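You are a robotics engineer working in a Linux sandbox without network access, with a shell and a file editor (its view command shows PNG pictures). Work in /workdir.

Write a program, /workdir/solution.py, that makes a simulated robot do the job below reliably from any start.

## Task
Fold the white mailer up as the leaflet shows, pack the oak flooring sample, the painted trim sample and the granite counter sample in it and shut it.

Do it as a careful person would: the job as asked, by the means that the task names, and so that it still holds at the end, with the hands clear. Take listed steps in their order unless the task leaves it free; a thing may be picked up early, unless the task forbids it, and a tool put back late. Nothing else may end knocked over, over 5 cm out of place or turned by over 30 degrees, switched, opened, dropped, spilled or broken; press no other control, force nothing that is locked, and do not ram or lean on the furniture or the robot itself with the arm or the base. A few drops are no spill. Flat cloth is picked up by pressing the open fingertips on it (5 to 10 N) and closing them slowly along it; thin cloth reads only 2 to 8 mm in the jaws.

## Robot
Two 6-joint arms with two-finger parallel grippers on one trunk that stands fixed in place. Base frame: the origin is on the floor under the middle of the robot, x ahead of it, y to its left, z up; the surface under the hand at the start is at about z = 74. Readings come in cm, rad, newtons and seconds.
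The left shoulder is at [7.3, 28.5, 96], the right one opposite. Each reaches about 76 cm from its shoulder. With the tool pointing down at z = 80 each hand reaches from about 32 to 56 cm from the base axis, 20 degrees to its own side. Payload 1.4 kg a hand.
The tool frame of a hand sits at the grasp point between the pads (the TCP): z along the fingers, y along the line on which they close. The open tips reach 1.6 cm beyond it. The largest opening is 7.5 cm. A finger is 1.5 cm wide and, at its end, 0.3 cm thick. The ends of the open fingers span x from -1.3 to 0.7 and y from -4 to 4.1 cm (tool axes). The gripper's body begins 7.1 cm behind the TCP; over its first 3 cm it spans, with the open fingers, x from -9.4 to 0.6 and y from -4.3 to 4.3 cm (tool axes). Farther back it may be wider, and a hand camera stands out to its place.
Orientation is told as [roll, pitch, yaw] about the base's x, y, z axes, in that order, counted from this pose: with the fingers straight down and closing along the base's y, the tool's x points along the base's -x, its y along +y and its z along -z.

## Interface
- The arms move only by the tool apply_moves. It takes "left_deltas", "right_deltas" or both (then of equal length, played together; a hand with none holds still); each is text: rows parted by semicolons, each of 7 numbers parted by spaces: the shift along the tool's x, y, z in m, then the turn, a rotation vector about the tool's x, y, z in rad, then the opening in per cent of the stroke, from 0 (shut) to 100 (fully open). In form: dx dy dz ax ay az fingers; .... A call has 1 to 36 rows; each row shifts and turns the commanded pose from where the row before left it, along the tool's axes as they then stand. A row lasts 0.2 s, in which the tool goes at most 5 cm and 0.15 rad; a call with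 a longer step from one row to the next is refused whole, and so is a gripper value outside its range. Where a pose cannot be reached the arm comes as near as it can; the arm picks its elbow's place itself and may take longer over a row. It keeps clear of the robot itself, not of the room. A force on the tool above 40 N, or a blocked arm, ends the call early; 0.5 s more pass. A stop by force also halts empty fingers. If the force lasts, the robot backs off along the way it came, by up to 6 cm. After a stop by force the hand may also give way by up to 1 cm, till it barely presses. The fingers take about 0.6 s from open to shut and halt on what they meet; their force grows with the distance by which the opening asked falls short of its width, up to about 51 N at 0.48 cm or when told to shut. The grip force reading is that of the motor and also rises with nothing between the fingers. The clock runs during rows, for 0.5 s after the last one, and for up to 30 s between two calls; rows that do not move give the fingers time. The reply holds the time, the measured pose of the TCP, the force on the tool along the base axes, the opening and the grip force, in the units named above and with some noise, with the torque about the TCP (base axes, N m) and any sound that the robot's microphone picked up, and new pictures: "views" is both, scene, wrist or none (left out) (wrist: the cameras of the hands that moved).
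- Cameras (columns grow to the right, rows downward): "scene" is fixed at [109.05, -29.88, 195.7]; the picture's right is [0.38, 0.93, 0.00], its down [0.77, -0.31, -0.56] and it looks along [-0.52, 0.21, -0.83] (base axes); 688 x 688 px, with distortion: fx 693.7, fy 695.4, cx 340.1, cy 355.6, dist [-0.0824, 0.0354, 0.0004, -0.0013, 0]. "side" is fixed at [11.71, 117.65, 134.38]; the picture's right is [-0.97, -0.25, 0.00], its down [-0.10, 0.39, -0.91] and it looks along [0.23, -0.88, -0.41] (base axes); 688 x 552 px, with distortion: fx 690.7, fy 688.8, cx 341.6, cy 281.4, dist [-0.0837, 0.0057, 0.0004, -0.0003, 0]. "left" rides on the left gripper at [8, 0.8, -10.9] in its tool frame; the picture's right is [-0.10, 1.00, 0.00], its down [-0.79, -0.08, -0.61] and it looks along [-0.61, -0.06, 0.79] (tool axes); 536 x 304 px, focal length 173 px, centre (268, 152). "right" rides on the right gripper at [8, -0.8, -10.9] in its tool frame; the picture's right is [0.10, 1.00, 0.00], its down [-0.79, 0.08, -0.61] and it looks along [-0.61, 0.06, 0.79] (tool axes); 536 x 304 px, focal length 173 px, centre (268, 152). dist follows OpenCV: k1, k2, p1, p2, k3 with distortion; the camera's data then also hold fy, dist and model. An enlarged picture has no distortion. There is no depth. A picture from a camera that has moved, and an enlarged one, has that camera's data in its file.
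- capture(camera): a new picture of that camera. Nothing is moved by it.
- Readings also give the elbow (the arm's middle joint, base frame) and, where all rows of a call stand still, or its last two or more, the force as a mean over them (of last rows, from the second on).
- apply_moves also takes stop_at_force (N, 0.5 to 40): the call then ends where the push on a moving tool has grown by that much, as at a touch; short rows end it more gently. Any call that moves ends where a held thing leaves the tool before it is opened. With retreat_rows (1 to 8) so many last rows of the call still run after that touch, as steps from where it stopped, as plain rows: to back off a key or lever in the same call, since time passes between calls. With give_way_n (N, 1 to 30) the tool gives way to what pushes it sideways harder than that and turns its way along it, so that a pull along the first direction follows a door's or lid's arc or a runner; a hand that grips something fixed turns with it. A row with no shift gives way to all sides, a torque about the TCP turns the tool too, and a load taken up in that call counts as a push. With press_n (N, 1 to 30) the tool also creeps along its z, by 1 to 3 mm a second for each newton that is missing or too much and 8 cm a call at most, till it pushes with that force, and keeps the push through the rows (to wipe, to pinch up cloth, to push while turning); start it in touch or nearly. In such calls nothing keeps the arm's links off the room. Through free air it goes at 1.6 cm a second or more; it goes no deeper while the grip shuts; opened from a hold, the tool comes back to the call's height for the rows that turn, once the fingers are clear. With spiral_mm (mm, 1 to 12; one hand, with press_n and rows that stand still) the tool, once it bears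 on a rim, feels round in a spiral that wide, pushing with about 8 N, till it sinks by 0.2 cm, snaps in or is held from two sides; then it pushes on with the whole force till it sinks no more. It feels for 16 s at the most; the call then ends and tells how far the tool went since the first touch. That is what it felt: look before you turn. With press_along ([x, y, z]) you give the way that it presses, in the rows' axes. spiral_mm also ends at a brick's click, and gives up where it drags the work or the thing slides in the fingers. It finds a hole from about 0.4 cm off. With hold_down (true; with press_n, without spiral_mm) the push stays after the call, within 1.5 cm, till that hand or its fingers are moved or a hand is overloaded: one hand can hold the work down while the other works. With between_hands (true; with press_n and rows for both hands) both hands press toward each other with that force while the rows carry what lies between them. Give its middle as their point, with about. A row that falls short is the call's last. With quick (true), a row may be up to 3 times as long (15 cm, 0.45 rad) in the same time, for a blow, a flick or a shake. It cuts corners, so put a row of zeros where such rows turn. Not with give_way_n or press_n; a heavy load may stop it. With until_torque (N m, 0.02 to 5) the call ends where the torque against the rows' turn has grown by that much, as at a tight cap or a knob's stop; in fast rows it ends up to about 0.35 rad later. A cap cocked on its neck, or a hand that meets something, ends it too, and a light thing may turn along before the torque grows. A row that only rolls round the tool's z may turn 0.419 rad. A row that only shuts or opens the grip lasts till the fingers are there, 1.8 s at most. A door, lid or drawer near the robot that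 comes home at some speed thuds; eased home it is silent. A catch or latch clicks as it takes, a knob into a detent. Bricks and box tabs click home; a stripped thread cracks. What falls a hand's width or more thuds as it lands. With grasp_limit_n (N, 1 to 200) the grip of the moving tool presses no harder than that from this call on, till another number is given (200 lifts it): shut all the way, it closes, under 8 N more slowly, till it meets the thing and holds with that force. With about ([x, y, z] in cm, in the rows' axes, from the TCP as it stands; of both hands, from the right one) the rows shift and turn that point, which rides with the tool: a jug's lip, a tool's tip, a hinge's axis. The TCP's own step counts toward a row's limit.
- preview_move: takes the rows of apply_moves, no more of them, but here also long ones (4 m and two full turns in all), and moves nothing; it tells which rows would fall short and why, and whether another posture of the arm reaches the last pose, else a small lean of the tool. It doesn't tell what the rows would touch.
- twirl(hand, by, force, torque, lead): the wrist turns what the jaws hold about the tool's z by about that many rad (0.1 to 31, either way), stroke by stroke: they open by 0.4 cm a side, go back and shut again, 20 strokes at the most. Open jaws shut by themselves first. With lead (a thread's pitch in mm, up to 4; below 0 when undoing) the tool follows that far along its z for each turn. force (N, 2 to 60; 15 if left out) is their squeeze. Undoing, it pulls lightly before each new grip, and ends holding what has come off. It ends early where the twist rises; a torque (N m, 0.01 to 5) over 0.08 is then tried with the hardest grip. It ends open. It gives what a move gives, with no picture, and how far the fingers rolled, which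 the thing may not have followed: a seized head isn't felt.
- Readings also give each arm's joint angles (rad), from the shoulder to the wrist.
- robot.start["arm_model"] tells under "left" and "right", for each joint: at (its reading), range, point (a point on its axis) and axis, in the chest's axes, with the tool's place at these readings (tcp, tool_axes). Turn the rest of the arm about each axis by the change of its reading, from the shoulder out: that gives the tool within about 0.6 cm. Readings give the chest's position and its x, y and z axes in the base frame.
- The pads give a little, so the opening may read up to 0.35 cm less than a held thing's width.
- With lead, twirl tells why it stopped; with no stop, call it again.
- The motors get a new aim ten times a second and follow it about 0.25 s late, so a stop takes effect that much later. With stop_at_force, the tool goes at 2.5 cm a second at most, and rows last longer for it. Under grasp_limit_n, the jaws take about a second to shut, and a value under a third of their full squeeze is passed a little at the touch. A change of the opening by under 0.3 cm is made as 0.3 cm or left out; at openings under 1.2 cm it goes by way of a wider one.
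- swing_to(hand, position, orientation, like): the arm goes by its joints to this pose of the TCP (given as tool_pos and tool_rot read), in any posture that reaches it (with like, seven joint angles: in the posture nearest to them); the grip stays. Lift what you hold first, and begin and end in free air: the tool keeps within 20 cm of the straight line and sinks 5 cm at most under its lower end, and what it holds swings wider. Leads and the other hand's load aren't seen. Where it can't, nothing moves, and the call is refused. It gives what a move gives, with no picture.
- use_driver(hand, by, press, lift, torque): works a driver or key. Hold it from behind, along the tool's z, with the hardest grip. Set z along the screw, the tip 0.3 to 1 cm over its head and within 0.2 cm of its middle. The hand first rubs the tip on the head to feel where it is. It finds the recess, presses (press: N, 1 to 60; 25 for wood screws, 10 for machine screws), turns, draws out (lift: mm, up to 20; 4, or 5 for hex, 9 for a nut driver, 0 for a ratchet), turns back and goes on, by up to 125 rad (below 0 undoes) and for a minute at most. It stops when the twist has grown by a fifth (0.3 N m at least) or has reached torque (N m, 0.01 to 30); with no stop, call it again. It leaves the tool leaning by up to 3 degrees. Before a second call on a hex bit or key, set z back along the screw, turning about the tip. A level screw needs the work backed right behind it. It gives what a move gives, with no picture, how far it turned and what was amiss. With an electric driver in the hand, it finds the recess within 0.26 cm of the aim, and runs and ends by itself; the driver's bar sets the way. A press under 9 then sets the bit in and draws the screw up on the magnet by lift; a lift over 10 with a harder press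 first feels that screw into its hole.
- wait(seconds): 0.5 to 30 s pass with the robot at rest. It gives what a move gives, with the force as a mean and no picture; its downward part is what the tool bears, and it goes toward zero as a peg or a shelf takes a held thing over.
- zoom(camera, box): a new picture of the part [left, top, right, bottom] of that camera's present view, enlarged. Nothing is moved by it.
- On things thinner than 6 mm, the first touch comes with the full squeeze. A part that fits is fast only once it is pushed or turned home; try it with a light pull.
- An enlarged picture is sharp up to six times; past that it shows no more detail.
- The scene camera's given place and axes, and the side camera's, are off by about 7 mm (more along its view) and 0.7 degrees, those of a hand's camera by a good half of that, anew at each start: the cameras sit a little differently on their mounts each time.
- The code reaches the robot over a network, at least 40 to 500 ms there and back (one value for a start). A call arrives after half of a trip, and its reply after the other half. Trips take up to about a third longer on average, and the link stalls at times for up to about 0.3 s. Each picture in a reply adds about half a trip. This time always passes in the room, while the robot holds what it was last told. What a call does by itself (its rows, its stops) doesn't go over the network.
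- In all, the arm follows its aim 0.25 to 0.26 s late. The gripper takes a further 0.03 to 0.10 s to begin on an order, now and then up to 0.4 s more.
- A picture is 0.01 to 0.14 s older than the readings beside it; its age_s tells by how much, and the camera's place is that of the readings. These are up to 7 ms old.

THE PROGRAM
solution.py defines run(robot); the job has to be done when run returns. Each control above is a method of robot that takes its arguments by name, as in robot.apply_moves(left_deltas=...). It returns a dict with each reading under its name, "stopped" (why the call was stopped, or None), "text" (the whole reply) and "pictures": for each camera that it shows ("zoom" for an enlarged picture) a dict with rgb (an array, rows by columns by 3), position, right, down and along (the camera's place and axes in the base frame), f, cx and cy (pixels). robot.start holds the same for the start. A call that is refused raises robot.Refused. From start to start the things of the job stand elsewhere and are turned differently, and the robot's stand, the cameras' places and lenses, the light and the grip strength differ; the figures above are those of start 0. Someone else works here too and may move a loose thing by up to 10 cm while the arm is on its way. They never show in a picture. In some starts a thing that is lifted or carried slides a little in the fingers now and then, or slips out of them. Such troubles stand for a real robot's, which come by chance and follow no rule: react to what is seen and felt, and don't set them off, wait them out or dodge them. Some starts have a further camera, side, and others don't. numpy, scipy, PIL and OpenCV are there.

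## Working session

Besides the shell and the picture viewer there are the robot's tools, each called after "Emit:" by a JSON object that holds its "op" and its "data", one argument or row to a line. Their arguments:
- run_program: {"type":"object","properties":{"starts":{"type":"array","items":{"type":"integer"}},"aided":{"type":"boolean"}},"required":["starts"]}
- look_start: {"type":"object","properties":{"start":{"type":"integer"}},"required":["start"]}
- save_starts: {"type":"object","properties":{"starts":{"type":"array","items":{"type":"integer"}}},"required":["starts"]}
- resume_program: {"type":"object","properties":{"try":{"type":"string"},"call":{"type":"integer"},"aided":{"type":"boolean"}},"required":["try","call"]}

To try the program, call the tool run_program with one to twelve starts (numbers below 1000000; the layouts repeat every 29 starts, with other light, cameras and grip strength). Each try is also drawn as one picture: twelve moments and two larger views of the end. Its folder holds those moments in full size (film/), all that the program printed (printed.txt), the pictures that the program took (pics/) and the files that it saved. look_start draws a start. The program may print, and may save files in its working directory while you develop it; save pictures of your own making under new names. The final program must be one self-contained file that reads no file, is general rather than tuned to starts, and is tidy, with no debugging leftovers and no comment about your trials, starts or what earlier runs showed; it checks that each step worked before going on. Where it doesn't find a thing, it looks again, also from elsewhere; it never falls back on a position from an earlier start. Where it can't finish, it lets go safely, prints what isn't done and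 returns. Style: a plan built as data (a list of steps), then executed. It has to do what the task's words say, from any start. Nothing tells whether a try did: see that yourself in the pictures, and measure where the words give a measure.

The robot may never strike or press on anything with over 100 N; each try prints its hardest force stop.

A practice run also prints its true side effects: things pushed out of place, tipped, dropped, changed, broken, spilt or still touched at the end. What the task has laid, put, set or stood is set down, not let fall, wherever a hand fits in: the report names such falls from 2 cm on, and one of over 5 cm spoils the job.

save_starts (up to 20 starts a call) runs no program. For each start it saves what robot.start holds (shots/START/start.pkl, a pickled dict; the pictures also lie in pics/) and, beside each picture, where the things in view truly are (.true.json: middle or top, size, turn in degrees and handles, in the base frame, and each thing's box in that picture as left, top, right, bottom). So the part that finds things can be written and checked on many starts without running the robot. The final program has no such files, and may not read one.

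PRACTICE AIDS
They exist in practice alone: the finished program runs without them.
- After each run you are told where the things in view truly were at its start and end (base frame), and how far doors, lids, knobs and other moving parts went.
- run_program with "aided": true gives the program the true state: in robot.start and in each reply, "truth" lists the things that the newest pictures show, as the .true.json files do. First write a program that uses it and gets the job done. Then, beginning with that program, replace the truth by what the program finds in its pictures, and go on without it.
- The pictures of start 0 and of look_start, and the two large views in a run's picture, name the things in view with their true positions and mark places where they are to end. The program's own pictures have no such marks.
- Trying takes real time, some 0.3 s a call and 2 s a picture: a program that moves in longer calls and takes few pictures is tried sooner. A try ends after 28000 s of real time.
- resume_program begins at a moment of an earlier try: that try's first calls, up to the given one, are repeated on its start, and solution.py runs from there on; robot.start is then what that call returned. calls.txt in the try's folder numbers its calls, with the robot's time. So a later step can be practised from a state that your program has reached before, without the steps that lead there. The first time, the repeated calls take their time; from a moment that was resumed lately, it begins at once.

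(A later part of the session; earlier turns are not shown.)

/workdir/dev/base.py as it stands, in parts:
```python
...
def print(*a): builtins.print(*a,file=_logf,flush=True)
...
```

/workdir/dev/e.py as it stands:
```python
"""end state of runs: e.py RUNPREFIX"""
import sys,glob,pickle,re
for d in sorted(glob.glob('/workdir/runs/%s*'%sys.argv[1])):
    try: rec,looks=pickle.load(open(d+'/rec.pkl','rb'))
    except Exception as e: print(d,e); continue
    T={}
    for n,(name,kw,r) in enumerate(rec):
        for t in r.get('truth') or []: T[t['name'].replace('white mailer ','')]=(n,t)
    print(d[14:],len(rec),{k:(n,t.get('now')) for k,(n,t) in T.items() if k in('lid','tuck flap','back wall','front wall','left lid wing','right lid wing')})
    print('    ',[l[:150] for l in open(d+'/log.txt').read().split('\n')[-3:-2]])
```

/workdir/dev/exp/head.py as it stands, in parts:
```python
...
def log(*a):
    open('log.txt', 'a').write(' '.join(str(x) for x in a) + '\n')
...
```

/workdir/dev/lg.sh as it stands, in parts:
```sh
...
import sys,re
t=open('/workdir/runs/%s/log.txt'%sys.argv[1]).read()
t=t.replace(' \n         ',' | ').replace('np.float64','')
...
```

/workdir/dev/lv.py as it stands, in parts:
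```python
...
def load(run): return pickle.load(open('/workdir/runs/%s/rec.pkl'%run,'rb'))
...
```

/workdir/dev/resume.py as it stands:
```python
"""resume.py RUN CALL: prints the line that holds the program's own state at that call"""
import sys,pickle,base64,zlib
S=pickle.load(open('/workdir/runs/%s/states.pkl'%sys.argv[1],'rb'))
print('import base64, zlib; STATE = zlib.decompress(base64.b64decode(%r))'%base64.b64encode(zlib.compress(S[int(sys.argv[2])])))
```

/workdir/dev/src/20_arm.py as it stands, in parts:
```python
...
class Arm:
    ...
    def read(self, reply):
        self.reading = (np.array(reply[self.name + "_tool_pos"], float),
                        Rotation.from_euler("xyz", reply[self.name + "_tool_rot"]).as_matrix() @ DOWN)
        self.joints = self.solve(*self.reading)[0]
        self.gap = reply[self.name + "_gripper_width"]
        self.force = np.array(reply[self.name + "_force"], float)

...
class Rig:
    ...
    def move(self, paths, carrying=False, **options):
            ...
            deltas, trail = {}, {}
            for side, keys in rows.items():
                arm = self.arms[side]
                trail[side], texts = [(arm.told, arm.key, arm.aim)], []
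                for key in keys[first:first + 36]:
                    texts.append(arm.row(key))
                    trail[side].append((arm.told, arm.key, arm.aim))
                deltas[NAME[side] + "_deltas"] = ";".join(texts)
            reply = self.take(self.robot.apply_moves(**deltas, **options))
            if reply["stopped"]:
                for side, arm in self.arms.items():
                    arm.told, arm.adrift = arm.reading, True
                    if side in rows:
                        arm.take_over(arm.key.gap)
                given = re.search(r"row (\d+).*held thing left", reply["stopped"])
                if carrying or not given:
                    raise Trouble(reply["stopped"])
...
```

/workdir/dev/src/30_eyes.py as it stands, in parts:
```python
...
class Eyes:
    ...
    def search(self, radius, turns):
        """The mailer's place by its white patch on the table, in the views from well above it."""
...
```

```bash
cd /workdir/dev; cat src/40_hands.py; cat src/10_model.py
```

```text
# ---------------------------------------------------------------- moves in the mailer's frame

def tool(heading=0, lean=0, bank=0):
    """A turn of the left tool: about the vertical, then fingers forward, then fingers toward its right."""
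    return about(Z, heading) @ about(Y, -lean) @ about(X, -bank) @ DOWN


def moved(key, start, end):
    """The key as it lies once the mailer has gone from one place to another."""
    turn = about(Z, end[2] - start[2])
    return key._replace(position=vec(*end[:2], 0) + turn @ (key.position - vec(*start[:2], 0)), turn=turn @ key.turn)


def apart(place, other):
    return np.linalg.norm((place - other) * (1, 1, 0.25))


BEAM = corners(13, np.arange(-38, 39, 1.5), (85, 88.5, 92))
HAND_BOXES = np.array([((-2.5, -1, -0.4), (0.6, 1, 1.6)), ((-5, -1.5, -2.5), (0.6, 1.5, -0.4)),
                       ((-9.4, -2.1, -5.6), (0.6, 2.1, -3.5)), ((-9.4, -4.3, -7.8), (0.6, 4.3, -5.6)),
                       ((-8, -3.2, -27), (-1.2, 3.2, -7.8)), ((-2, -1.8, -13), (9.8, 1.8, -10.6))])


def clearance(key, points):
    """How near the hand at a key comes to any of the points."""
    local = ((points - key.position) @ key.turn)[:, None]
    low, high = (HAND_BOXES[:, end] + way * key.gap / 2 * np.outer(np.arange(6) < 3, Y) for end, way in ((0, -1), (1, 1)))
    return np.linalg.norm(np.maximum(0, np.maximum(low - local, local - high)), axis=2).min(initial=99)


BASE = np.zeros(3)
LOOKOUTS = (((35, 36, 25), 0, 10), ((30, 14, 24), 0, 0), ((26, 42, 24), 30, 0), ((22, 47, 22), 55, 0), ((36, 22, 26), 0, 22))
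LETTING_GO = {"front wall": (3, (0, 3, 6)), "back ear": (3, (-1, 0, 6)), "side": (3, (-2, 0, 8)),
              "lid": (3, (0, 11, 3)), "wing": (5, (0, 11, 2))}


class Hands:
    """The moves that the steps are made of."""

    def __init__(self, robot):
        self.rig = Rig(robot)
        self.arms, self.eyes = self.rig.arms, Eyes(self.rig)
        self.holds, self.attempt = {}, 0

    def frame(self, side, place=None):
        """The matrix and origin that take the mailer's frame, mirrored for the right side, to the base."""
        x, y, heading = self.eyes.place if place is None else place
        return about(Z, heading) @ np.diag([1, side, 1]), vec(x, y, TABLE)

    def key(self, side, at, turn, gap=0, finger=0, push=(0, 0, 0), pace=3, place=None):
        """The key with the fingertips' middle (or the pad of finger +1 or -1) at a point."""
        axes, origin = self.frame(side, place)
        position = origin + axes @ (vec(*at) - turn @ (FINGERTIP + finger * gap / 2 * Y))
        return Key(position, axes @ turn @ np.diag([1, side, 1]), gap, axes @ vec(*push), pace)

    def tip(self, side, finger=0):
        """Where the fingertips have got to."""
        arm, (axes, origin) = self.arms[side], self.frame(side)
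        position, turn = arm.pose()
        return axes.T @ (position + turn @ (FINGERTIP + side * finger * arm.gap / 2 * Y) - origin)

    def ease(self, side, *keys):
        """The least room that the keys leave to the joints' limits and the robot's beam; below 0 where there is none."""
        return min(min(10 * self.arms[side].solve(key.position, key.turn)[1] - 0.7, clearance(key, BEAM) - 4.3) for key in keys)

    def expect(self, side, **creases):
        for name, (angle, spread) in creases.items():
            self.eyes.expect(sided(side, name.replace("_", " ")), angle, spread)

    def look(self, side=None, **creases):
        """Looks, with the creases just worked at about (angle, spread). A mailer that is held can't have gone astray."""
        self.expect(side, **creases)
        require(self.eyes.look() or self.holds, "the mailer is not to be seen")

    def move(self, side, *keys, **options):
        self.rig.move({side: keys}, **options)

    def route(self, side, key, height):
        """Keys that go up to the height, swing over and come down to the key."""
        arm = self.arms[side]
        start, end = (k._replace(position=vec(*k.position[:2], max(k.position[2], TABLE + height + 1.6)),
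                                 push=np.zeros(3), pace=4) for k in (arm.key, key))
        return [arm.key._replace(push=np.zeros(3))] * 2 * bool(arm.key.push.any()) + [start] + arm.swing(start, end) + [key]

    def travel(self, keys, height=9):
        """Brings the hands to keys in free air."""
        self.release(*keys)
        paths = {side: self.route(side, key, height) for side, key in keys.items()}
        if len(paths) == 2:
            shifts = [key.position[1] - self.arms[side].key.position[1] for side, key in keys.items()]
            behind = RIGHT if sum(shifts) > 0 else LEFT
            paths[behind] = [self.arms[behind].key] * int(min(6, abs(sum(shifts)) / 4)) + paths[behind]
        self.rig.move(paths)
        for side in keys:
            self.rig.settle(side)

    def reach(self, keys, height=9):
        """Travels to keys by the mailer and looks; follows it if it has been moved meanwhile."""
        before = self.eyes.place
        self.travel(keys, height)
        self.look()
        if apart(before, self.eyes.place) > 2:
            self.travel({side: moved(key, before, self.eyes.place) for side, key in keys.items()}, height)
            self.look()

    def rest_key(self, side):
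        x, y, _ = self.eyes.place
        return self.key(side, (-11, 37, 16), tool(-10, 10), FULL_GAP, place=(max(x, 38), y, 0))

    def rest(self, height):
        self.travel({side: self.rest_key(side) for side in SIDES}, height)

    def survey(self, *names):
        """Looks over the table from one place after another for the mailer and these samples; gives those not found."""
        self.eyes.tables = []
        for number, (at, heading, lean) in enumerate(LOOKOUTS):
            self.travel({side: self.key(side, at, tool(heading, lean), FULL_GAP, place=BASE) for side in SIDES})
            missing = [] if self.eyes.survey() else ["mailer"]
            if number:
                missing += [name for name in names if not self.eyes.find(name, self.eyes.tables, vec(20, 0), 72)]
                if not missing:
                    break
        return missing

    def locate(self, *names):
        missing = self.survey(*names)
        require(not missing, "no sight of the " + " and the ".join(missing))

    def let_go(self, side, gap, away):
        """Eases off where the hand stands, opens it and takes it away."""
        arm = self.arms[side]
        key = Key(*arm.pose(), arm.key.gap, np.zeros(3), 3, arm.key.lever)
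        self.move(side, key, key._replace(gap=gap), key._replace(gap=gap), key._replace(gap=gap, position=key.position + away))

    def release(self, *sides):
        for side in sides:
            if side in self.holds:
                gap, away = LETTING_GO[self.holds.pop(side)]
                self.let_go(side, gap, self.frame(side)[0] @ away)

    def holding(self, side, part):
        return self.holds.get(side) == part and self.arms[side].gap > 0.12

    def note_hold(self, side, part, least, most):
        require(least < self.arms[side].gap < most, "the %s is not in the jaws" % part)
        self.holds[side] = part

    def carry(self, sides, place):
        """Takes the mailer to a place with the hands that grip it."""
        start = self.eyes.place
        self.rig.move({side: [moved(self.arms[side].key, start, on)._replace(push=-3 * Z, pace=1.2)
                              for on in np.linspace(start, place, 5)[1:]] for side in sides})
        self.eyes.expect_at(place)
        self.look()

    def press_keys(self, side, at, turn, force):
        """The keys above a point of the flat card, on it and pressing on it."""
        return (self.key(side, (*at, 2.5), turn), self.key(side, (*at, CARD), turn, pace=0.8),
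                self.key(side, (*at, CARD), turn, push=-force * Z))

    def arrive(self, side, key, height=9, hold=((4, 6), tool(-10, 5, 15), 20)):
        """Brings one hand to a key in free air, and the other down on the blank's floor unless it is there already."""
        other, (above, _, pressing) = self.arms[-side].key, self.press_keys(-side, *hold)
        if other.push.any() and np.linalg.norm(other.position - pressing.position) < 1.2:
            self.reach({side: key}, height)
        else:
            before = self.eyes.place
            self.reach({side: key, -side: above}, height)
            require(apart(before, self.eyes.place) < 2.5, "the blank has been moved")
            self.move(-side, *self.press_keys(-side, *hold)[1:])

    def lift_edge(self, side, hinge, width, end):
        """Presses a pad against a side flap's edge and swings it up to an angle, while the other hand holds the blank.

        A short first stroke leaves the edge a little off the table, where the pad gets a sure purchase on it.
        """
        def key(at, **more):
            return self.key(side, at, turn, 5.5, 1, **more)

        def preload():
            return [key(edge, push=-share * press * Y - 3.5 * Z, pace=0.8) for share in (0, 0.5, 1)]

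        def swung(angle, load=1):
            ray, onward = vec(0, cos(angle), sin(angle)), vec(0, -sin(angle), cos(angle))
            push = np.interp(angle, (0, 10), (-1, 1.5)) * onward - np.interp(angle, (20, 60), (press, 3)) * ray
            return key(edge - width * Y + np.interp(angle, (70, 105), (width, width - 1)) * ray, push=load * push, pace=5)

        edge, press, turn = vec(*hinge, 0) + width * Y, 7.5, tool(0, 0, (11, 8, 14, 11, 6, 17)[self.attempt % 6])
        self.arrive(side, key(edge + 1.4 * Y + 2.6 * Z))
        self.move(side, key(edge + 1.4 * Y - 0.2 * Z, pace=1.4), key(edge + 1.4 * Y, push=-3 * Z), *preload())
        edge = self.tip(side, 1) - max(0, (self.tip(side, 1) - edge)[1] - 0.3) * Y
        self.move(side, *map(swung, (0, 5, 10, 16, 22)), swung(22, 0), key(edge + Y + Z), key(edge + Y),
                  key(edge + Y, push=-3 * Z), *preload(), *map(swung, (0, 7, 16, *range(32, end - 6, 14), *[end] * 4)),
                  swung(end, 0), key(edge - width * Y + vec(0, 1.5, 14), pace=2))

    def crease(self, side, hinge, flat, normal, radius, turn, start, end, dwell, force, overlap=0):
        """Keys that push a flap round its hinge with the shut fingers, keep it there and let it come back.

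        While the flap is too low for the tips to get under it, its edge lies `overlap` up the fingers.
        """
        def key(angle, push, pace=1.4):
            ray, onward = cos(angle) * flat + sin(angle) * normal, cos(angle) * normal - sin(angle) * flat
            at = hinge + radius * ray - 0.6 * onward
            if overlap and turn[:, 2] @ onward < 0:
                at = at + overlap * (ray + turn[:, 2])
            return self.key(side, at, turn, push=push * onward, pace=pace)

        keys = [key(angle, force) for angle in np.linspace(start, end, 2 + int((end - start) / 20))]
        return keys + keys[-1:] * round(dwell / 0.2) + [key(end - 20, 0), key(end - 40, 0)]


"""Folds the white mailer, packs the three samples in it and shuts it.

Lengths are in cm, forces in N. The mailer's frame has its origin on the table under the middle
of its floor, X toward the lid and Y to the left. Moves are written for the left side and
mirrored for the right one.
"""
import re
from collections import namedtuple
from copy import copy

import cv2
import numpy as np
from scipy.spatial.transform import Rotation

X, Y, Z = np.eye(3)
LEFT, RIGHT = 1, -1
SIDES = (LEFT, RIGHT)
NAME = {LEFT: "left", RIGHT: "right"}
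TABLE = 74.0
CARD = 0.3


class Trouble(Exception):
    """A step did not come out as it should."""


def require(condition, otherwise):
    if not condition:
        raise Trouble(otherwise)


def sided(side, name):
    """A panel's full name: the side's own where there is one on each side."""
    return name if name in PANELS else NAME[side] + " " + name


def vec(*parts):
    return np.array(parts, float)


def unit(v):
    return v / np.linalg.norm(v)


def capped(v, most):
    return v * min(1, most / (np.linalg.norm(v) + 1e-9))


def cos(degrees):
    return np.cos(np.radians(degrees))


def sin(degrees):
    return np.sin(np.radians(degrees))


def cross(a, b):
    return np.array([a[1] * b[2] - a[2] * b[1], a[2] * b[0] - a[0] * b[2], a[0] * b[1] - a[1] * b[0]])


def rotation(vector):
    return cv2.Rodrigues(np.asarray(vector, float))[0]


def rotvec(matrix):
    return Rotation.from_matrix(matrix).as_rotvec()


def about(axis, degrees):
    return rotation(np.radians(degrees) * axis)


def wrapped(degrees, period=360):
    return (degrees + period / 2) % period - period / 2


def placed(points, place):
    """Where points of a thing lie on the table when it is at a place (x, y, heading)."""
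    return np.asarray(points)[..., :2] @ about(Z, place[2])[:2, :2].T + place[:2]


def seen_from(place, points):
    return (points[..., :2] - place[:2]) @ about(Z, place[2])[:2, :2]


# ---------------------------------------------------------------- the blank

Panel = namedtuple("Panel", "parent hinge axis outline")


def cut_blank():
    """The flat blank's panels, parents first; a positive angle about `axis` folds a panel up."""
    def both_halves(half):
        return half + [(x, -y) for x, y in half[::-1]]

    panels = {
        "floor": (None, (0, 0), Z, both_halves([(-5.4, 9.33), (5.4, 9.33)])),
        "front wall": ("floor", (-5.4, 0), Y,
                       both_halves([(-11.3, 0.4), (-11.7, 0.9), (-12.46, 1.15), (-12.46, 9), (-5.4, 9)])),
        "back wall": ("floor", (5.4, 0), -Y, both_halves([(5.4, 9), (12.46, 9)])),
        "lid": ("back wall", (12.46, 0), -Y, both_halves([(12.46, 8.2), (22.85, 8.2)])),
        "tuck": ("lid", (22.85, 0), -Y,
                 both_halves([(22.85, 7.65), (27.5, 7.65), (28.45, 7.4), (29.15, 6.7), (29.4, 5.75)])),
    }
    ear = [(5.75, 9), (12.2, 9), (12.15, 11.5), (10.7, 13.85), (6.1, 13.85), (5.75, 13.5)]
    wing = [(12.85, 8.2), (22.3, 8.2), (20.2, 14.25), (17.3, 14.2), (15.5, 13), (14, 11.5), (13, 9.5)]
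    inner = [(5.15, 17.11), (4.85, 23.8), (3.7, 23.8), (3.6, 24.15), (2, 24.15), (1.9, 23.8)]
    for side in SIDES:
        own = NAME[side] + " "
        for name, parent, outline in (
                ("front ear", "front wall", [(-x, y) for x, y in ear]),
                ("back ear", "back wall", ear),
                ("outer wall", "floor", [(-5.55, 9.33), (5.55, 9.33), (5.55, 16.43), (-5.55, 16.43)]),
                ("wall top", own + "outer wall", [(-5.2, 16.43), (5.2, 16.43), (5.2, 17.11), (-5.2, 17.11)]),
                ("inner wall", own + "wall top", inner + [(-x, y) for x, y in inner[::-1]]),
                ("wing", "lid", wing)):
            panels[own + name] = (parent, (0, side * outline[0][1]), side * X, [(x, side * y) for x, y in outline])
    return {name: Panel(parent, vec(*hinge, CARD / 2), axis, np.array([(x, y, CARD / 2) for x, y in outline]))
            for name, (parent, hinge, axis, outline) in panels.items()}


PANELS = cut_blank()
PARTS = list(PANELS)
CREASES = PARTS[1:]
SLOTS = [np.array([(along * x, side * y, CARD / 2) for x, y in ((1.72, 8.33), (4, 8.33), (4, 8.78), (1.72, 8.78))])
         for along in SIDES for side in SIDES]


def panel_frames(place, angles):
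    """The turns and shifts that take each panel from the flat blank to the base, given the creases' angles."""
    frames = {"floor": (about(Z, place[2]), vec(*place[:2], TABLE))}
    for name, angle in zip(CREASES, angles):
        panel = PANELS[name]
        turn, (parent_turn, parent_shift) = about(panel.axis, angle), frames[panel.parent]
        frames[name] = (parent_turn @ turn, parent_turn @ (panel.hinge - turn @ panel.hinge) + parent_shift)
    return [np.array(column) for column in zip(*frames.values())]
```

```bash
cd /workdir; cat dev/cl.py; ls runs | tail -30; cat dev/exp/head.py; cat dev/build.sh
```

```text
"""cl.py RUN from to [keys]: per call readings and truth"""
from lv import *
rec,looks=load(sys.argv[1]); keys=sys.argv[4:]
np.set_printoptions(precision=1)
for n in range(int(sys.argv[2]),int(sys.argv[3])+1):
    name,kw,r=rec[n]
    if 't' not in r: continue
    T={t['name'].replace('white mailer ',''):t for t in r.get('truth') or []}
    o=[]
    for k in keys:
        for m,t in T.items():
            if m.startswith(k): o.append('%s=%s'%(k,t['now'] if 'now' in t else '%s y%s%s'%(t['centre'],t['yaw'],' tilt%s'%t['tilt'] if t.get('tilt') else ''))); break
    print(n,'t%.0f'%r['t'],*['%s[%d] %s g%.2f F%s'%(h[0],kw[h+'_deltas'].count(';')+1,np.array(r[h+'_tool_pos']),r[h+'_gripper_width'],np.array(r[h+'_force'])) for h in('left','right') if h+'_deltas' in kw],*o)
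045_start106
045_start107
045_start108
045_start87
045_start89
045_start91
046_start109
046_start110
046_start111
046_start112
046_start113
046_start114
046_start115
046_start116
046_start117
046_start118
046_start87
046_start91
047_start119
047_start120
047_start121
047_start122
047_start123
047_start124
047_start125
047_start126
047_start127
047_start128
047_start129
047_start130


# ================================================================ development only
import pickle, traceback, time, os
np.set_printoptions(suppress=True, precision=1, linewidth=250)
def log(*a):
    open('log.txt', 'a').write(' '.join(str(x) for x in a) + '\n')
def short(n): return ''.join(w[0] for w in n.split()) if ' ' in n else n
class Tap:
    """Records every call."""
    def __init__(s, robot): s.r = robot; s.start = robot.start; s.Refused = robot.Refused; s.n = 0; s.rec = []; s.T = {}; s.looks = []; s.t = 0; s.pics = 0; s.keep('start', {}, robot.start)
    def keep(s, name, kw, r):
        s.rec.append((name, kw, {k: v for k, v in r.items() if k != 'pictures'})); s.t = r.get('t', s.t)
        for t in r.get('truth') or []: s.T[t['name'].replace('white mailer ', '').replace('lid wing', 'wing').replace('tuck flap', 'tuck')] = (s.n, t)
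    def dump(s): pickle.dump((s.rec, s.looks), open('rec.pkl', 'wb'))
    def __getattr__(s, name):
        f = getattr(s.r, name)
        def call(**kw):
            r = f(**kw); s.n += 1; s.keep(name, kw, r)
            extra = [l for l in r['text'].split('\n') if not l.startswith(('t:', 'left_', 'right_', 'chest', 'truth', 'stops so far')) and 'pics/' not in l and 'joints allow' not in l and l.strip()]
            if extra and name not in ('zoom', 'capture'): log('     call', s.n, '|'.join(extra)[:200])
            return r
        return call
import sys
def caller():
    f = sys._getframe(2); names = []
    while f:
        if isinstance(f.f_locals.get('self'), Hands) and f.f_code.co_name not in ('look', '<genexpr>'): names.append(f.f_code.co_name)
        f = f.f_back
    return '<'.join(names[:2])
_accept, _update, _find, _perform, _run, _back = Eyes.accept, Eyes.update, Eyes.find, perform, run, Job.back_off
shown = {}
def accept(self, fit): self.last = fit; return _accept(self, fit)
def update(self, *a):
    R = self.rig.robot; prior = self.state.copy(), self.covariance.copy(); t0 = time.process_time(); ok = _update(self, *a); f = self.last; out = []
    for c in CREASES:
        v = f.state[ENTRY[c]]; n, t = R.T.get(c, (-9, {})); t = t.get('now') if n > R.n - 4 else None
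        if abs(v - shown.get(c, 0)) > 6 or t is not None and abs(v - t) > 7 and abs(t - shown.get(c + 't', 0)) > 5: shown[c] = v; shown[c + 't'] = t or 0; out.append('%s=%.0f%s' % (short(c), v, '' if t is None else '(%.0f)' % t))
    b = R.T.get('white mailer', (0, None))[1]; d = f.state[PLACE] - vec(*b['centre'][:2], wrapped(b['yaw'] + 90)) if b else 0
    log('  L%d c%d t%.0f %s' % (len(R.looks), R.n, R.t, caller()), 'q%.2f%s' % (f.share, '' if ok else ' LOST'), f.state[PLACE], 'd', d, *out, *(['tilt %.0f' % b['tilt']] if b and (b.get('tilt') or 0) > 3 else []), *(['cpu %.1f' % (time.process_time() - t0)] if time.process_time() - t0 > 2.5 else []))
    R.looks.append(dict(call=R.n, tag=caller(), prior=prior, state=f.state.copy(), args=a, arms={s: (m.joints.copy(), m.gap) for s, m in self.rig.arms.items()}, views=[(cv2.imencode('.jpg', v.rgb, [1, 97, cv2.IMWRITE_JPEG_SAMPLING_FACTOR, cv2.IMWRITE_JPEG_SAMPLING_FACTOR_444])[1], v.f, v.centre, v.position, v.axes, v.part, v.errors) for v in self.views]))
    return ok
def find(self, name, *a):
    ok = _find(self, name, *a); t = self.rig.robot.T.get(name, (0, None))[1]; p = self.samples.get(name, np.zeros(3))
    log('     find', name[:5], p if ok else 'NONE', *(['d', vec(*(p[:2] - t['centre'][:2]), wrapped(p[2] - t['yaw'], 180))] if t else [])); return ok
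def snapshot(job):
    E = job.eyes
    return dict(arms={s: {**m.__dict__, 'key': tuple(m.key)} for s, m in job.arms.items()}, eyes={k: v for k, v in E.__dict__.items() if k not in ('rig', 'views', 'tables', 'last', 'scene')},
                scene={**E.scene, 'rgb': E.scene['rgb'].shape}, job={k: v for k, v in job.__dict__.items() if k not in ('rig', 'arms', 'eyes', 'way_back')}, shown=dict(shown))
states = {}
def perform(job, step, troubles):
    R = job.rig.robot
    def action(job, *a):
        log('==', step.what, *(['attempt', job.attempt] if job.attempt else []), 'call', R.n, 't%.0f' % R.t)
        if step in PLAN: states[R.n] = pickle.dumps({**snapshot(job), 'step': step.what}); pickle.dump(states, open('states.pkl', 'wb'))
        try: step.action(job, *a)
        except troubles as e:
            tb = traceback.extract_tb(e.__traceback__)
            log('  TROUBLE', e, '@', '>'.join(f.name for f in tb[1:] if f.name != 'require'), 'call', R.n, *['| %s tip %s gap %.2f F %s' % (NAME[s][0], job.tip(s), m.gap, m.force) for s, m in job.arms.items()]); raise
        finally: R.dump()
        if step.action is Job.choose_places: log('     work', job.work, 'bench', job.bench)
    if STOP and step.what.startswith(STOP): raise KeyboardInterrupt
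    return _perform(job, step._replace(action=action, tries=min(step.tries, TRIES)), troubles)
Eyes.accept, Eyes.update, Eyes.find = accept, update, find
STATE, STOP, TRIES = None, None, 9
def run(robot):
    R = Tap(robot)
    try:
        if STATE is None: return _run(R)
        S = pickle.loads(STATE); job = Job.__new__(Job); job.rig = Rig(R); job.arms = job.rig.arms; job.eyes = E = Eyes.__new__(Eyes); job.way_back = []
        job.__dict__.update(S['job']); E.__dict__.update(S['eyes'], rig=job.rig, views=[], tables=[], scene={**S['scene'], 'rgb': np.zeros(S['scene']['rgb'], np.uint8)}); shown.update(S['shown'])
        for s, a in S['arms'].items(): job.arms[s].__dict__.update({**a, 'key': Key(*a['key'])})
        for step in PLAN[[p.what for p in PLAN].index(S['step']):]:
            if perform(job, step, (Trouble, robot.Refused)): return log('GAVE UP')
    except KeyboardInterrupt: log('STOP')
    except Exception: log(traceback.format_exc())
    finally: R.dump(); log('END t%.0f calls %d' % (R.t, R.n))
#!/bin/bash
# usage: build.sh final | build.sh ['python lines appended to the dev build']
cd /workdir/dev
if [ "$1" = final ]; then cat src/*.py > ../solution.py; else (cat src/*.py exp/head.py; [ -n "$RES" ] && python3 resume.py ${RES/:/ }; echo "$1") > ../solution.py; fi
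python3 -m py_compile ../solution.py && wc -l ../solution.py
```

```bash
cd /workdir; grep -n "" runs/047_start130/log.txt | sed -n '/fold the tuck/,$p' | cut -c1-220; cd dev; python3 cl.py 047_start130 355 380 "white mailer" "lid" "tuck" "left wing" "right wing" "front wall"| cut -c1-230
```

```text
87:== fold the tuck call 295 t441
88:  L54 c299 t447 reach<hold_lid q0.83 [39.4  0.6  2.2] d [-0.2 -0.9 -0.8] low=87(90)
89:  L55 c303 t452 hold_lid<fold_tuck q0.84 [39.4  0.6  3.1] d [-0.2 -0.8 -0.9]
90:  L56 c314 t466 carry<fold_tuck q0.83 [38.9  0.5 -2.8] d [-0.2 -0.9 -0.8] rw=171(172)
91:  L57 c318 t469 reach<fold_tuck q0.86 [38.9  0.5 -2.7] d [-0.2 -0.9 -0.7]
92:  L58 c329 t487 fold_tuck q0.88 [38.8  0.5 -4.7] d [-0.1 -0.9 -0.7] tuck=90(89)
93:== fold the wings call 329 t487
94:  L59 c333 t491 reach<pinch_wing q0.89 [38.8  0.5 -4.6] d [-0.1 -0.9 -0.6]
95:  L60 c344 t507 fold_wings q0.88 [38.7 -0.  -2.9] d [-0.1 -1.1 -0.9] low=94(90) lw=97(99) rwt=80(90) rw=105(104)
96:  L61 c348 t511 square_wings<fold_wings q0.81 [38.6  0.1 -2.8] d [-0.2 -1.  -0.8]
97:  L62 c352 t516 square_wings<fold_wings q0.81 [38.5  0.1 -2.8] d [-0.3 -1.  -0.8] rw=95(95)
98:  L63 c356 t521 square_wings<fold_wings q0.82 [38.5  0.1 -2.8] d [-0.3 -1.  -0.8]
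99:== shut the lid call 357 t524
100:  L64 c361 t527 reach<lower_lid q0.79 [38.5  0.2 -2.9] d [-0.3 -0.9 -0.9]
101:  L65 c366 t533 lower_lid<shut_lid q0.76 [38.2  0.   0.7] d [-0.2 -0.9 -1.3] lid=23(20) tuck=112(126)
102:  L66 c370 t536 lower_lid<shut_lid q0.72 [36.6  0.3 -4.8] d [-0.3 -0.7 -0.8] lid=40(38) tuck=110(136)
103:  L67 c374 t540 lower_lid<shut_lid q0.66 [ 35.2   0.3 -13.1] d [-0.2 -0.9 -0.1] lid=57(58) tuck=130(136)
104:  L68 c380 t552 shut_lid q0.83 [ 35.1   0.3 -13.3] d [-0.3 -0.9 -0.3] lid=73 tuck=97
105:  TROUBLE the lid springs up @ shut_lid call 380 | l tip [-16.5  33.8  16.3] gap 7.49 F [-0.9  0.1  0.5] | r tip [ 0.3 37.6 16.4] gap 7.42 F [-0.2 -0.4 -0.2]
106:  L69 c385 t557 back_off q0.83 [ 35.1   0.2 -13.3] d [-0.3 -1.  -0.3]
107:== shut the lid attempt 1 call 385 t557
108:  L70 c389 t561 reach<shut_lid q0.84 [ 35.1   0.1 -13.3] d [-0.3 -1.1 -0.3] lw=97(89)
109:  L71 c395 t572 shut_lid q0.82 [ 34.9   0.4 -13. ] d [-0.4 -0.8 -1. ] rw=102(92)
110:  TROUBLE the lid springs up @ shut_lid call 395 | l tip [-16.1  33.9  16. ] gap 7.49 F [ 1.7 -0.4  0.4] | r tip [ 0.5 38.1 16.2] gap 7.42 F [0.  0.8 0.4]
111:  L72 c400 t577 back_off q0.79 [ 34.9   0.3 -13.1] d [-0.4 -0.9 -1.1]
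112:== shut the lid attempt 2 call 400 t577
113:  L73 c404 t582 reach<shut_lid q0.84 [ 34.9   0.1 -13.3] d [-0.4 -1.1 -1.3]
114:  L74 c410 t592 shut_lid q0.81 [ 34.9   0.4 -13.3] d [-0.4 -0.8 -1.3] lwt=94(89)
115:  TROUBLE the lid springs up @ shut_lid call 410 | l tip [-16.2  33.8  16.2] gap 7.49 F [ 1.2 -0.4 -0.3] | r tip [ 0.9 37.9 16. ] gap 7.42 F [-0.4 -1.2 -0.3]
116:  L75 c415 t597 back_off q0.80 [ 34.9   0.3 -13.1] d [-0.4 -0.9 -1.1] rw=108(92)
117:== shut the lid attempt 3 call 415 t597
118:  L76 c419 t602 reach<shut_lid q0.83 [ 34.9   0.2 -13.3] d [-0.4 -1.  -1.3] lw=103(89)
119:  L77 c425 t613 shut_lid q0.81 [ 34.8   0.5 -13.2] d [-0.5 -0.7 -1.2]
120:  TROUBLE the lid springs up @ shut_lid call 425 | l tip [-16.2  33.8  16. ] gap 7.49 F [ 0.3 -1.1  0.4] | r tip [ 0.8 37.9 16.1] gap 7.42 F [-0.2 -0.3  0.2]
121:== let go call 425 t613
122:END t618 calls 427
357 t524 l[9] [38.3 19.1 96. ] g5.98 F[-2.3 -2.6 -3.6] r[9] [ 36.3 -17.2  96.8] g5.98 F[-3.1  2.8 -2. ] white mailer=[38.8, 1.1, 74.1] y-92.0 tuck=88.2
358 t527 l[11] [44.5 15.1 92.1] g7.46 F[-1.5  0.5  0.2] r[11] [ 39.3 -22.1  87.6] g5.98 F[-0.4  1.   0. ] white mailer=[38.8, 1.1, 74.1] y-92.0 lid=-1.3 tuck=88.2
362 t531 l[5] [43.3  7.7 91. ] g5.39 F[ 0.  -0.1 -1.4] white mailer=[38.8, 1.1, 74.1] y-92.0 lid=2.0 tuck=90.1
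363 t533 l[6] [39.4  7.6 88.7] g4.06 F[ 3.3 -0.9  2.7] white mailer=[38.5, 0.9, 74.1] y-88.0 lid=21.1 tuck=124.8 front wall=89.5
367 t536 l[5] [36.7  7.4 86.6] g3.64 F[0.4 0.3 4.3] white mailer=[36.9, 1.0, 74.1] y-94.0 lid=38.3 tuck=136.3 front wall=89.5
371 t540 l[5] [34.7  7.7 84.8] g3.33 F[0.1 1.1 4.6] white mailer=[35.4, 1.2, 74.1] y-103.0 lid=58.4 tuck=136.4 front wall=89.5
375 t543 l[9] [32.1  6.6 83.4] g7.49 F[-0.3  1.   5.2] white mailer=[35.4, 1.2, 74.1] y-103.0 lid=88.7 tuck=91.0 front wall=89.3
376 t548 l[18] [34.3 10.2 89.3] g7.49 F[ 5.   0.1 -0.4] white mailer=[35.4, 1.2, 74.1] y-103.0 lid=74.2 tuck=102.1 front wall=89.3
377 t552 l[18] [26.3 37.3 91.6] g7.49 F[-0.9  0.1  0.5] r[18] [ 27.5 -35.6  91.7] g7.42 F[-0.2 -0.4 -0.2] white mailer=[35.4, 1.2, 74.1] y-103.0
```

```bash
cd /workdir; grep -n "" runs/047_start122/log.txt | sed -n '/shut the lid/,$p' | cut -c1-220; cd dev; python3 e.py 047 | cut -c1-200
```

```text
92:== shut the lid call 332 t492
93:  L61 c336 t495 reach<lower_lid q0.80 [37.7  0.5 -2.4] d [-0.1 -0.   0.6] rwt=81(88)
94:  L62 c341 t500 lower_lid<shut_lid q0.79 [37.1  0.5  0.8] d [-0.1 -0.   0.8] lid=17(17) tuck=123(123)
95:  L63 c345 t502 lower_lid<shut_lid q0.72 [36.2  0.2  3.8] d [-0.1 -0.2  0.8] lid=36(37) tuck=132(133)
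96:  L64 c349 t505 lower_lid<shut_lid q0.80 [35.8  0.3  3.3] d [-0.2 -0.1  1.3] lid=66(68) tuck=118(133)
97:  L65 c355 t518 shut_lid q0.86 [35.8  0.5  3.5] d [-0.1 -0.   0.5] lid=74 tuck=96
98:  TROUBLE the lid springs up @ shut_lid call 355 | l tip [-6.5 37.2 16.4] gap 7.49 F [ 0.6 -0.4  0.2] | r tip [-10.7  36.3  16.1] gap 7.49 F [ 0.7  0.  -0.8]
99:  L66 c360 t522 back_off q0.85 [35.8  0.4  3.3] d [-0.1 -0.1  0.3] lw=97(89)
100:== shut the lid attempt 1 call 360 t522
101:  L67 c364 t526 reach<shut_lid q0.85 [35.7  0.5  2.9] d [-0.2 -0.  -0.1]
102:  L68 c370 t537 shut_lid q0.86 [35.7  0.4  3.5] d [-0.2 -0.1  0.5]
103:  TROUBLE the lid springs up @ shut_lid call 370 | l tip [-5.8 37.8 16.1] gap 7.49 F [-0.6 -0.2 -0.6] | r tip [-10.9  36.3  15.9] gap 7.49 F [-1.  -0.5  0.4]
104:  L69 c375 t542 back_off q0.82 [35.7  0.4  3.4] d [-0.2 -0.1  0.4] lw=103(89) rwt=87(88) rw=101(94)
105:== shut the lid attempt 2 call 375 t542
106:  L70 c379 t546 reach<shut_lid q0.86 [35.7  0.5  2.9] d [-0.2 -0.  -0.1]
107:  L71 c385 t556 shut_lid q0.82 [35.7  0.4  3.7] d [-0.1 -0.1  0.7] lid=88 lwt=68(90)
108:END t556 calls 385
047_start119 411 {'back wall': (405, 91.1), 'front wall': (406, 89.3), 'left lid wing': (410, 94.1), 'lid': (406, 91.4), 'right lid wing': (410, 93.9), 'tuck flap': (406, 88.2)}
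     ['  L74 c410 t557 shut_lid q0.83 [38.1  0.5 -2.6] d [-0.4 -0.4 -0.6] lid=88 tuck=91 rwt=87(83)']
047_start120 388 {'front wall': (383, 89.3), 'back wall': (382, 91.1), 'right lid wing': (387, 94.5), 'lid': (383, 91.5), 'left lid wing': (387, 94.0), 'tuck flap': (383, 88.2)}
     ['  L70 c387 t673 shut_lid q0.79 [36.3 -3.7  3.3] d [ 0.5 -1.2 -1.7] lid=87 tuck=96']
047_start121 350 {'right lid wing': (349, 94.3), 'front wall': (345, 89.3), 'back wall': (344, 91.1), 'left lid wing': (349, 93.6), 'lid': (345, 91.5), 'tuck flap': (345, 88.1)}
     ['  L63 c349 t616 shut_lid q0.82 [37.4  0.3  1.1] d [-0.8  0.2  0.1] lid=88 tuck=87 low=89(90)']
047_start122 386 {'front wall': (381, 89.3), 'back wall': (381, 91.0), 'right lid wing': (385, 93.9), 'left lid wing': (385, 89.2), 'lid': (381, 90.1), 'tuck flap': (381, 89.6)}
     ['  L71 c385 t556 shut_lid q0.82 [35.7  0.4  3.7] d [-0.1 -0.1  0.7] lid=88 lwt=68(90)']
047_start123 362 {'front wall': (357, 89.3), 'right lid wing': (361, 93.8), 'back wall': (356, 91.1), 'left lid wing': (361, 93.2), 'lid': (357, 91.5), 'tuck flap': (357, 88.2)}
     ['  L65 c361 t576 shut_lid q0.87 [37.   0.4  1.7] d [0.2 0.8 1.7] lid=89 tuck=97']
047_start124 439 {'front wall': (434, 89.3), 'back wall': (433, 91.1), 'right lid wing': (438, 92.5), 'lid': (434, 91.5), 'left lid wing': (438, 94.4), 'tuck flap': (434, 88.2)}
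     ['  L79 c438 t537 shut_lid q0.81 [37.8  0.2 -1.5] d [-0.5 -0.1  0.5] lid=88 tuck=92']
047_start125 392 {'front wall': (387, 89.3), 'back wall': (386, 91.1), 'right lid wing': (391, 91.5), 'lid': (387, 91.5), 'tuck flap': (387, 88.2), 'left lid wing': (391, 94.4)}
     ['  L72 c391 t574 shut_lid q0.78 [37.9  0.4 -5.5] d [ 0.2 -0.9 -1.5] lid=88 tuck=93 rwt=79(89)']
047_start126 380 {'front wall': (375, 89.3), 'back wall': (374, 91.1), 'right lid wing': (379, 92.3), 'lid': (375, 91.5), 'left lid wing': (379, 89.2), 'tuck flap': (375, 88.2)}
     ['  L67 c379 t517 shut_lid q0.86 [36.3  0.3  1.1] d [-0.2 -0.6 -0.9] lid=88 tuck=93 row=89(90)']
047_start127 200 {'front wall': (199, 87.5), 'right lid wing': (196, 0.0), 'back wall': (199, 44.4), 'tuck flap': (24, -0.0), 'lid': (192, -3.5), 'left lid wing': (188, -1.3)}
     ["     call 199 left hand out of reach, approached as far as the arm can: row 4 (row 4: the arm would meet the robot's body; short by 2.6 cm and 0.017 r"]
047_start128 374 {'front wall': (369, 89.3), 'back wall': (368, 91.1), 'right lid wing': (373, 93.6), 'lid': (369, 91.4), 'tuck flap': (369, 88.2), 'left lid wing': (373, 94.5)}
     ['  L67 c373 t558 shut_lid q0.85 [36.9 -0.2 -5.8] d [-0.6 -0.1  0.2] lid=88 tuck=95 lwt=74(89)']
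047_start129 376 {'front wall': (371, 89.3), 'right lid wing': (375, 94.5), 'back wall': (370, 91.1), 'lid': (371, 91.4), 'left lid wing': (375, 92.7), 'tuck flap': (371, 88.2)}
     ['  L69 c375 t600 shut_lid q0.82 [37.6 -0.2 -2. ] d [ 0.4 -0.5 -1. ] lid=87 tuck=91']
047_start130 428 {'front wall': (421, 89.3), 'back wall': (421, 91.0), 'left lid wing': (427, 89.2), 'right lid wing': (427, 91.7), 'tuck flap': (421, 100.6), 'lid': (421, 76.8)}
     ['== let go call 425 t613']
```

```bash
cd /workdir; ls runs/047_start130 runs/047_start130/film | head -40; for r in runs/04[567]_start*; do echo -n "$r: "; grep "lower_lid<shut_lid" $r/log.txt | sed -E 's/.*q0\.[0-9]+ (\[[^]]*\]) d \[[^]]*\]//' | grep -oE "(lid|tuck)=[0-9-]+(\([0-9-]+\))?" | tr '\n' ' '; grep -c "lid springs" $r/log.txt; done
```

```text
runs/047_start130:
calls.txt
film
film.png
log.txt
pics
printed.txt
rec.pkl
solution.py
states.pkl

runs/047_start130/film:
00_0s.png
01_28s.png
02_53s.png
03_88s.png
04_118s.png
05_162s.png
06_204s.png
07_257s.png
08_330s.png
09_408s.png
10_504s.png
11_618s.png
runs/045_start100: lid=21(20) tuck=113(126) lid=43(42) tuck=116(134) lid=58(59) 0
runs/045_start101: lid=26(27) tuck=117(116) lid=49(48) tuck=99(126) lid=65(65) tuck=123(128) 0
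runs/045_start102: lid=19(18) tuck=112(130) lid=43(42) tuck=115(137) lid=61(62) 0
runs/045_start103: lid=26(26) tuck=114(116) lid=48(47) lid=65(64) tuck=126(131) 0
runs/045_start104: lid=25(23) tuck=113(122) lid=44(42) tuck=118(131) lid=63(63) 0
runs/045_start105: lid=21(20) tuck=113(129) lid=40(39) tuck=131(134) lid=52(53) tuck=119(138) 0
runs/045_start106: 0
runs/045_start107: lid=24(25) tuck=119(118) lid=42(44) tuck=127(127) lid=66(67) 0
runs/045_start108: 0
runs/045_start87: 0
runs/045_start89: lid=23(22) tuck=114(122) lid=44(44) tuck=116(130) lid=69(68) tuck=123(129) 0
runs/045_start91: 0
runs/046_start109: lid=27(26) tuck=114(115) lid=52(50) lid=64(66) 0
runs/046_start110: lid=29(28) tuck=114(115) lid=54(55) lid=74(74) tuck=121(115) 0
runs/046_start111: lid=27(26) tuck=113(119) lid=46(46) tuck=116(128) lid=66(67) 0
runs/046_start112: lid=28(27) tuck=114(115) lid=55(55) lid=72(73) tuck=124(108) 0
runs/046_start113: lid=25(25) tuck=122(120) lid=46(45) tuck=113(127) lid=62(61) tuck=122(128) 0
runs/046_start114: lid=25(24) tuck=118(120) lid=45(45) tuck=125(130) lid=57(58) tuck=126(137) 0
runs/046_start115: lid=32(29) tuck=112(115) lid=54(54) lid=73(74) tuck=119(102) 0
runs/046_start116: lid=29(27) tuck=113(119) lid=45(43) tuck=112(132) lid=63(66) 0
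runs/046_start117: lid=29(29) tuck=114(114) lid=55(55) lid=70(71) tuck=117(105) 0
runs/046_start118: lid=26(26) tuck=116(116) lid=51(49) tuck=115(124) lid=69(68) 0
runs/046_start87: lid=26(25) tuck=113(121) lid=44(44) tuck=115(127) lid=69(69) 0
runs/046_start91: lid=29(29) tuck=113(112) lid=50(49) tuck=114(123) lid=71(71) 0
runs/047_start119: lid=28(27) tuck=115(115) lid=50(48) tuck=115(123) lid=69(68) tuck=121(122) 0
runs/047_start120: lid=24(24) tuck=119(120) lid=42(42) tuck=130(130) lid=70(70) tuck=120(123) 0
runs/047_start121: lid=22(21) tuck=115(123) lid=45(43) tuck=115(130) lid=66(65) tuck=123(128) 0
runs/047_start122: lid=17(17) tuck=123(123) lid=36(37) tuck=132(133) lid=66(68) tuck=118(133) 2
runs/047_start123: lid=24(22) tuck=114(123) lid=46(44) tuck=111(130) lid=66(70) 0
runs/047_start124: lid=26(26) tuck=114(115) lid=51(51) lid=65(66) 0
runs/047_start125: lid=25(24) tuck=117(125) lid=44(43) tuck=117(135) lid=60(61) tuck=129(132) 0
runs/047_start126: lid=24(23) tuck=114(123) lid=42(41) tuck=116(133) lid=56(54) 0
runs/047_start127: 0
runs/047_start128: lid=27(27) tuck=117(118) lid=43(44) tuck=131(132) lid=65(66) tuck=118(128) 0
runs/047_start129: lid=29(28) tuck=119(119) lid=49(48) tuck=116(131) lid=63(62) 0
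runs/047_start130: lid=23(20) tuck=112(126) lid=40(38) tuck=110(136) lid=57(58) tuck=130(136) 4
```

View /workdir/runs/047_start130/film/11_618s.png

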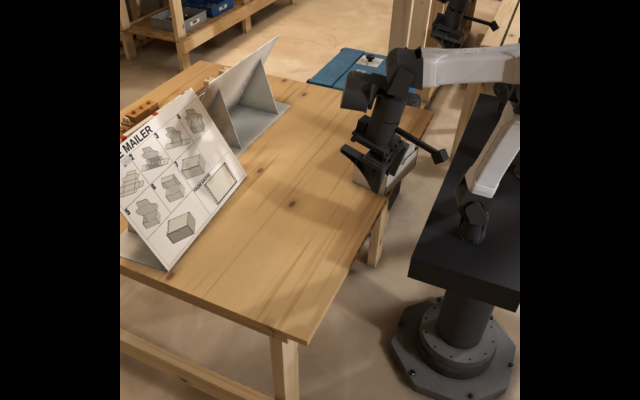

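```bash
cd /workdir/dev; cat > ld.py <<'E'
"""ld.py RUNS: truth of lid, tuck, wings, front wall per call of the lid step"""
from lv import *
import re
for run in sys.argv[1:]:
    rec,looks=load(run); L=open('/workdir/runs/%s/log.txt'%run).read()
    m=re.search(r'== shut the lid call (\d+)',L)
    if not m: continue
    o=[]
    for n in range(int(m.group(1))-1,len(rec)):
        name,kw,r=rec[n]
        if name!='apply_moves': continue
        T={t['name'].replace('white mailer ',''):t.get('now') for t in r.get('truth') or []}
        if 'lid' in T: o.append('t%.0f %.1f/%s'%(r['t']%100,T['lid'],'%.0f'%T['tuck flap'] if 'tuck flap' in T else '-'))
    print(run[-8:],' | '.join(o))
E
python3 ld.py $(cd ../runs; ls -d 04[67]_start*)
```

```text
start109 t45 -1.2/78 | t48 1.9/79 | t51 25.9/115 | t54 50.3/115 | t56 65.6/115 | t60 88.2/91 | t64 91.4/88
start110 t52 -1.3/84 | t55 2.1/84 | t57 27.7/115 | t60 48.3/115 | t61 54.2/112 | t63 74.0/115 | t66 89.7/90 | t70 91.5/88
start111 t26 -1.2/77 | t29 1.2/78 | t32 25.8/119 | t34 45.7/129 | t38 57.9/131 | t39 67.0/127 | t43 91.5/88 | t47 91.4/88
start112 t80 -1.2/75 | t82 1.0/75 | t84 27.1/115 | t88 49.7/110 | t89 55.0/110 | t92 70.3/112 | t93 72.9/108 | t96 86.2/93 | t0 91.4/88
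start113 t2 -1.2/79 | t5 2.3/79 | t7 25.1/120 | t9 44.8/127 | t11 60.1/131 | t12 60.9/128 | t15 91.5/88 | t19 91.4/88
start114 t46 -1.3/80 | t49 1.5/80 | t51 24.0/120 | t53 44.8/130 | t56 57.7/137 | t58 88.8/91 | t63 91.5/88
start115 t61 -1.2/78 | t64 2.3/78 | t66 29.1/115 | t69 54.7/115 | t72 60.8/110 | t73 73.8/102 | t77 88.9/91 | t81 91.4/88
start116 t65 -1.2/83 | t68 2.3/86 | t70 27.0/119 | t72 43.1/132 | t75 54.2/133 | t76 65.9/130 | t78 91.5/88 | t82 91.4/88
start117 t50 -1.2/77 | t54 1.5/77 | t57 29.0/115 | t61 50.0/112 | t63 55.3/108 | t67 71.1/105 | t71 90.1/90 | t76 91.4/88
start118 t19 -1.2/84 | t24 2.9/87 | t26 25.5/116 | t30 41.7/128 | t31 49.4/124 | t34 68.3/125 | t39 91.5/88 | t44 91.5/88
_start87 t21 -1.2/79 | t24 1.4/80 | t26 25.4/121 | t30 37.7/131 | t31 43.6/128 | t34 69.3/127 | t38 91.5/88 | t42 91.4/88
_start91 t62 -1.2/80 | t65 2.7/80 | t67 29.3/112 | t70 49.2/123 | t72 57.7/126 | t73 71.0/118 | t77 91.5/88 | t81 91.4/88
start119 t35 -1.3/77 | t37 1.4/77 | t39 26.7/115 | t41 47.9/124 | t44 59.5/127 | t45 68.1/122 | t48 91.5/88 | t52 91.4/88
start120 t42 -1.3/81 | t46 2.6/81 | t48 24.5/116 | t53 38.1/131 | t54 41.8/130 | t58 61.1/128 | t59 70.2/124 | t64 91.5/88 | t68 91.5/88
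start121 t85 -1.3/82 | t90 1.5/82 | t92 21.2/124 | t96 43.3/130 | t0 47.1/134 | t2 64.5/128 | t7 91.5/88 | t12 91.5/88
start122 t95 -1.1/88 | t98 2.0/88 | t100 17.1/123 | t2 36.8/133 | t5 66.2/134 | t9 91.5/89 | t13 75.4/101 | t26 75.4/101 | t29 82.8/96 | t33 76.5/101 | t46 76.5/101 | t48 83.9/95 | t53 90.1/90
start123 t49 -1.2/83 | t53 2.6/87 | t55 22.4/123 | t58 45.3/132 | t59 43.5/130 | t62 52.7/134 | t63 69.4/128 | t67 91.5/88 | t71 91.5/88
start124 t18 -1.3/78 | t20 0.7/78 | t22 25.5/114 | t24 50.5/115 | t26 65.6/115 | t29 89.4/90 | t33 91.5/88
start125 t49 -1.3/83 | t52 1.2/88 | t54 24.5/124 | t57 42.9/135 | t61 55.4/135 | t62 60.7/132 | t66 90.8/89 | t70 91.5/88
start126 t97 -0.9/85 | t100 1.9/85 | t2 22.5/124 | t4 40.8/133 | t6 54.3/134 | t9 91.4/88 | t13 91.5/88
start128 t33 -1.3/77 | t36 1.8/77 | t38 26.7/114 | t42 43.9/132 | t45 51.7/134 | t46 66.4/128 | t49 91.5/88 | t54 91.4/88
start129 t74 -1.3/76 | t78 1.8/78 | t80 27.7/119 | t84 47.8/131 | t87 62.5/136 | t91 90.8/89 | t95 91.4/88
start130 t27 -1.3/88 | t31 2.0/90 | t33 21.1/125 | t36 38.3/136 | t40 58.4/136 | t43 88.7/91 | t48 74.2/102 | t61 74.2/102 | t64 85.0/94 | t68 76.3/101 | t82 76.3/101 | t84 86.4/93 | t89 76.6/101 | t2 76.6/101 | t5 86.4/93 | t9 76.8/101
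```

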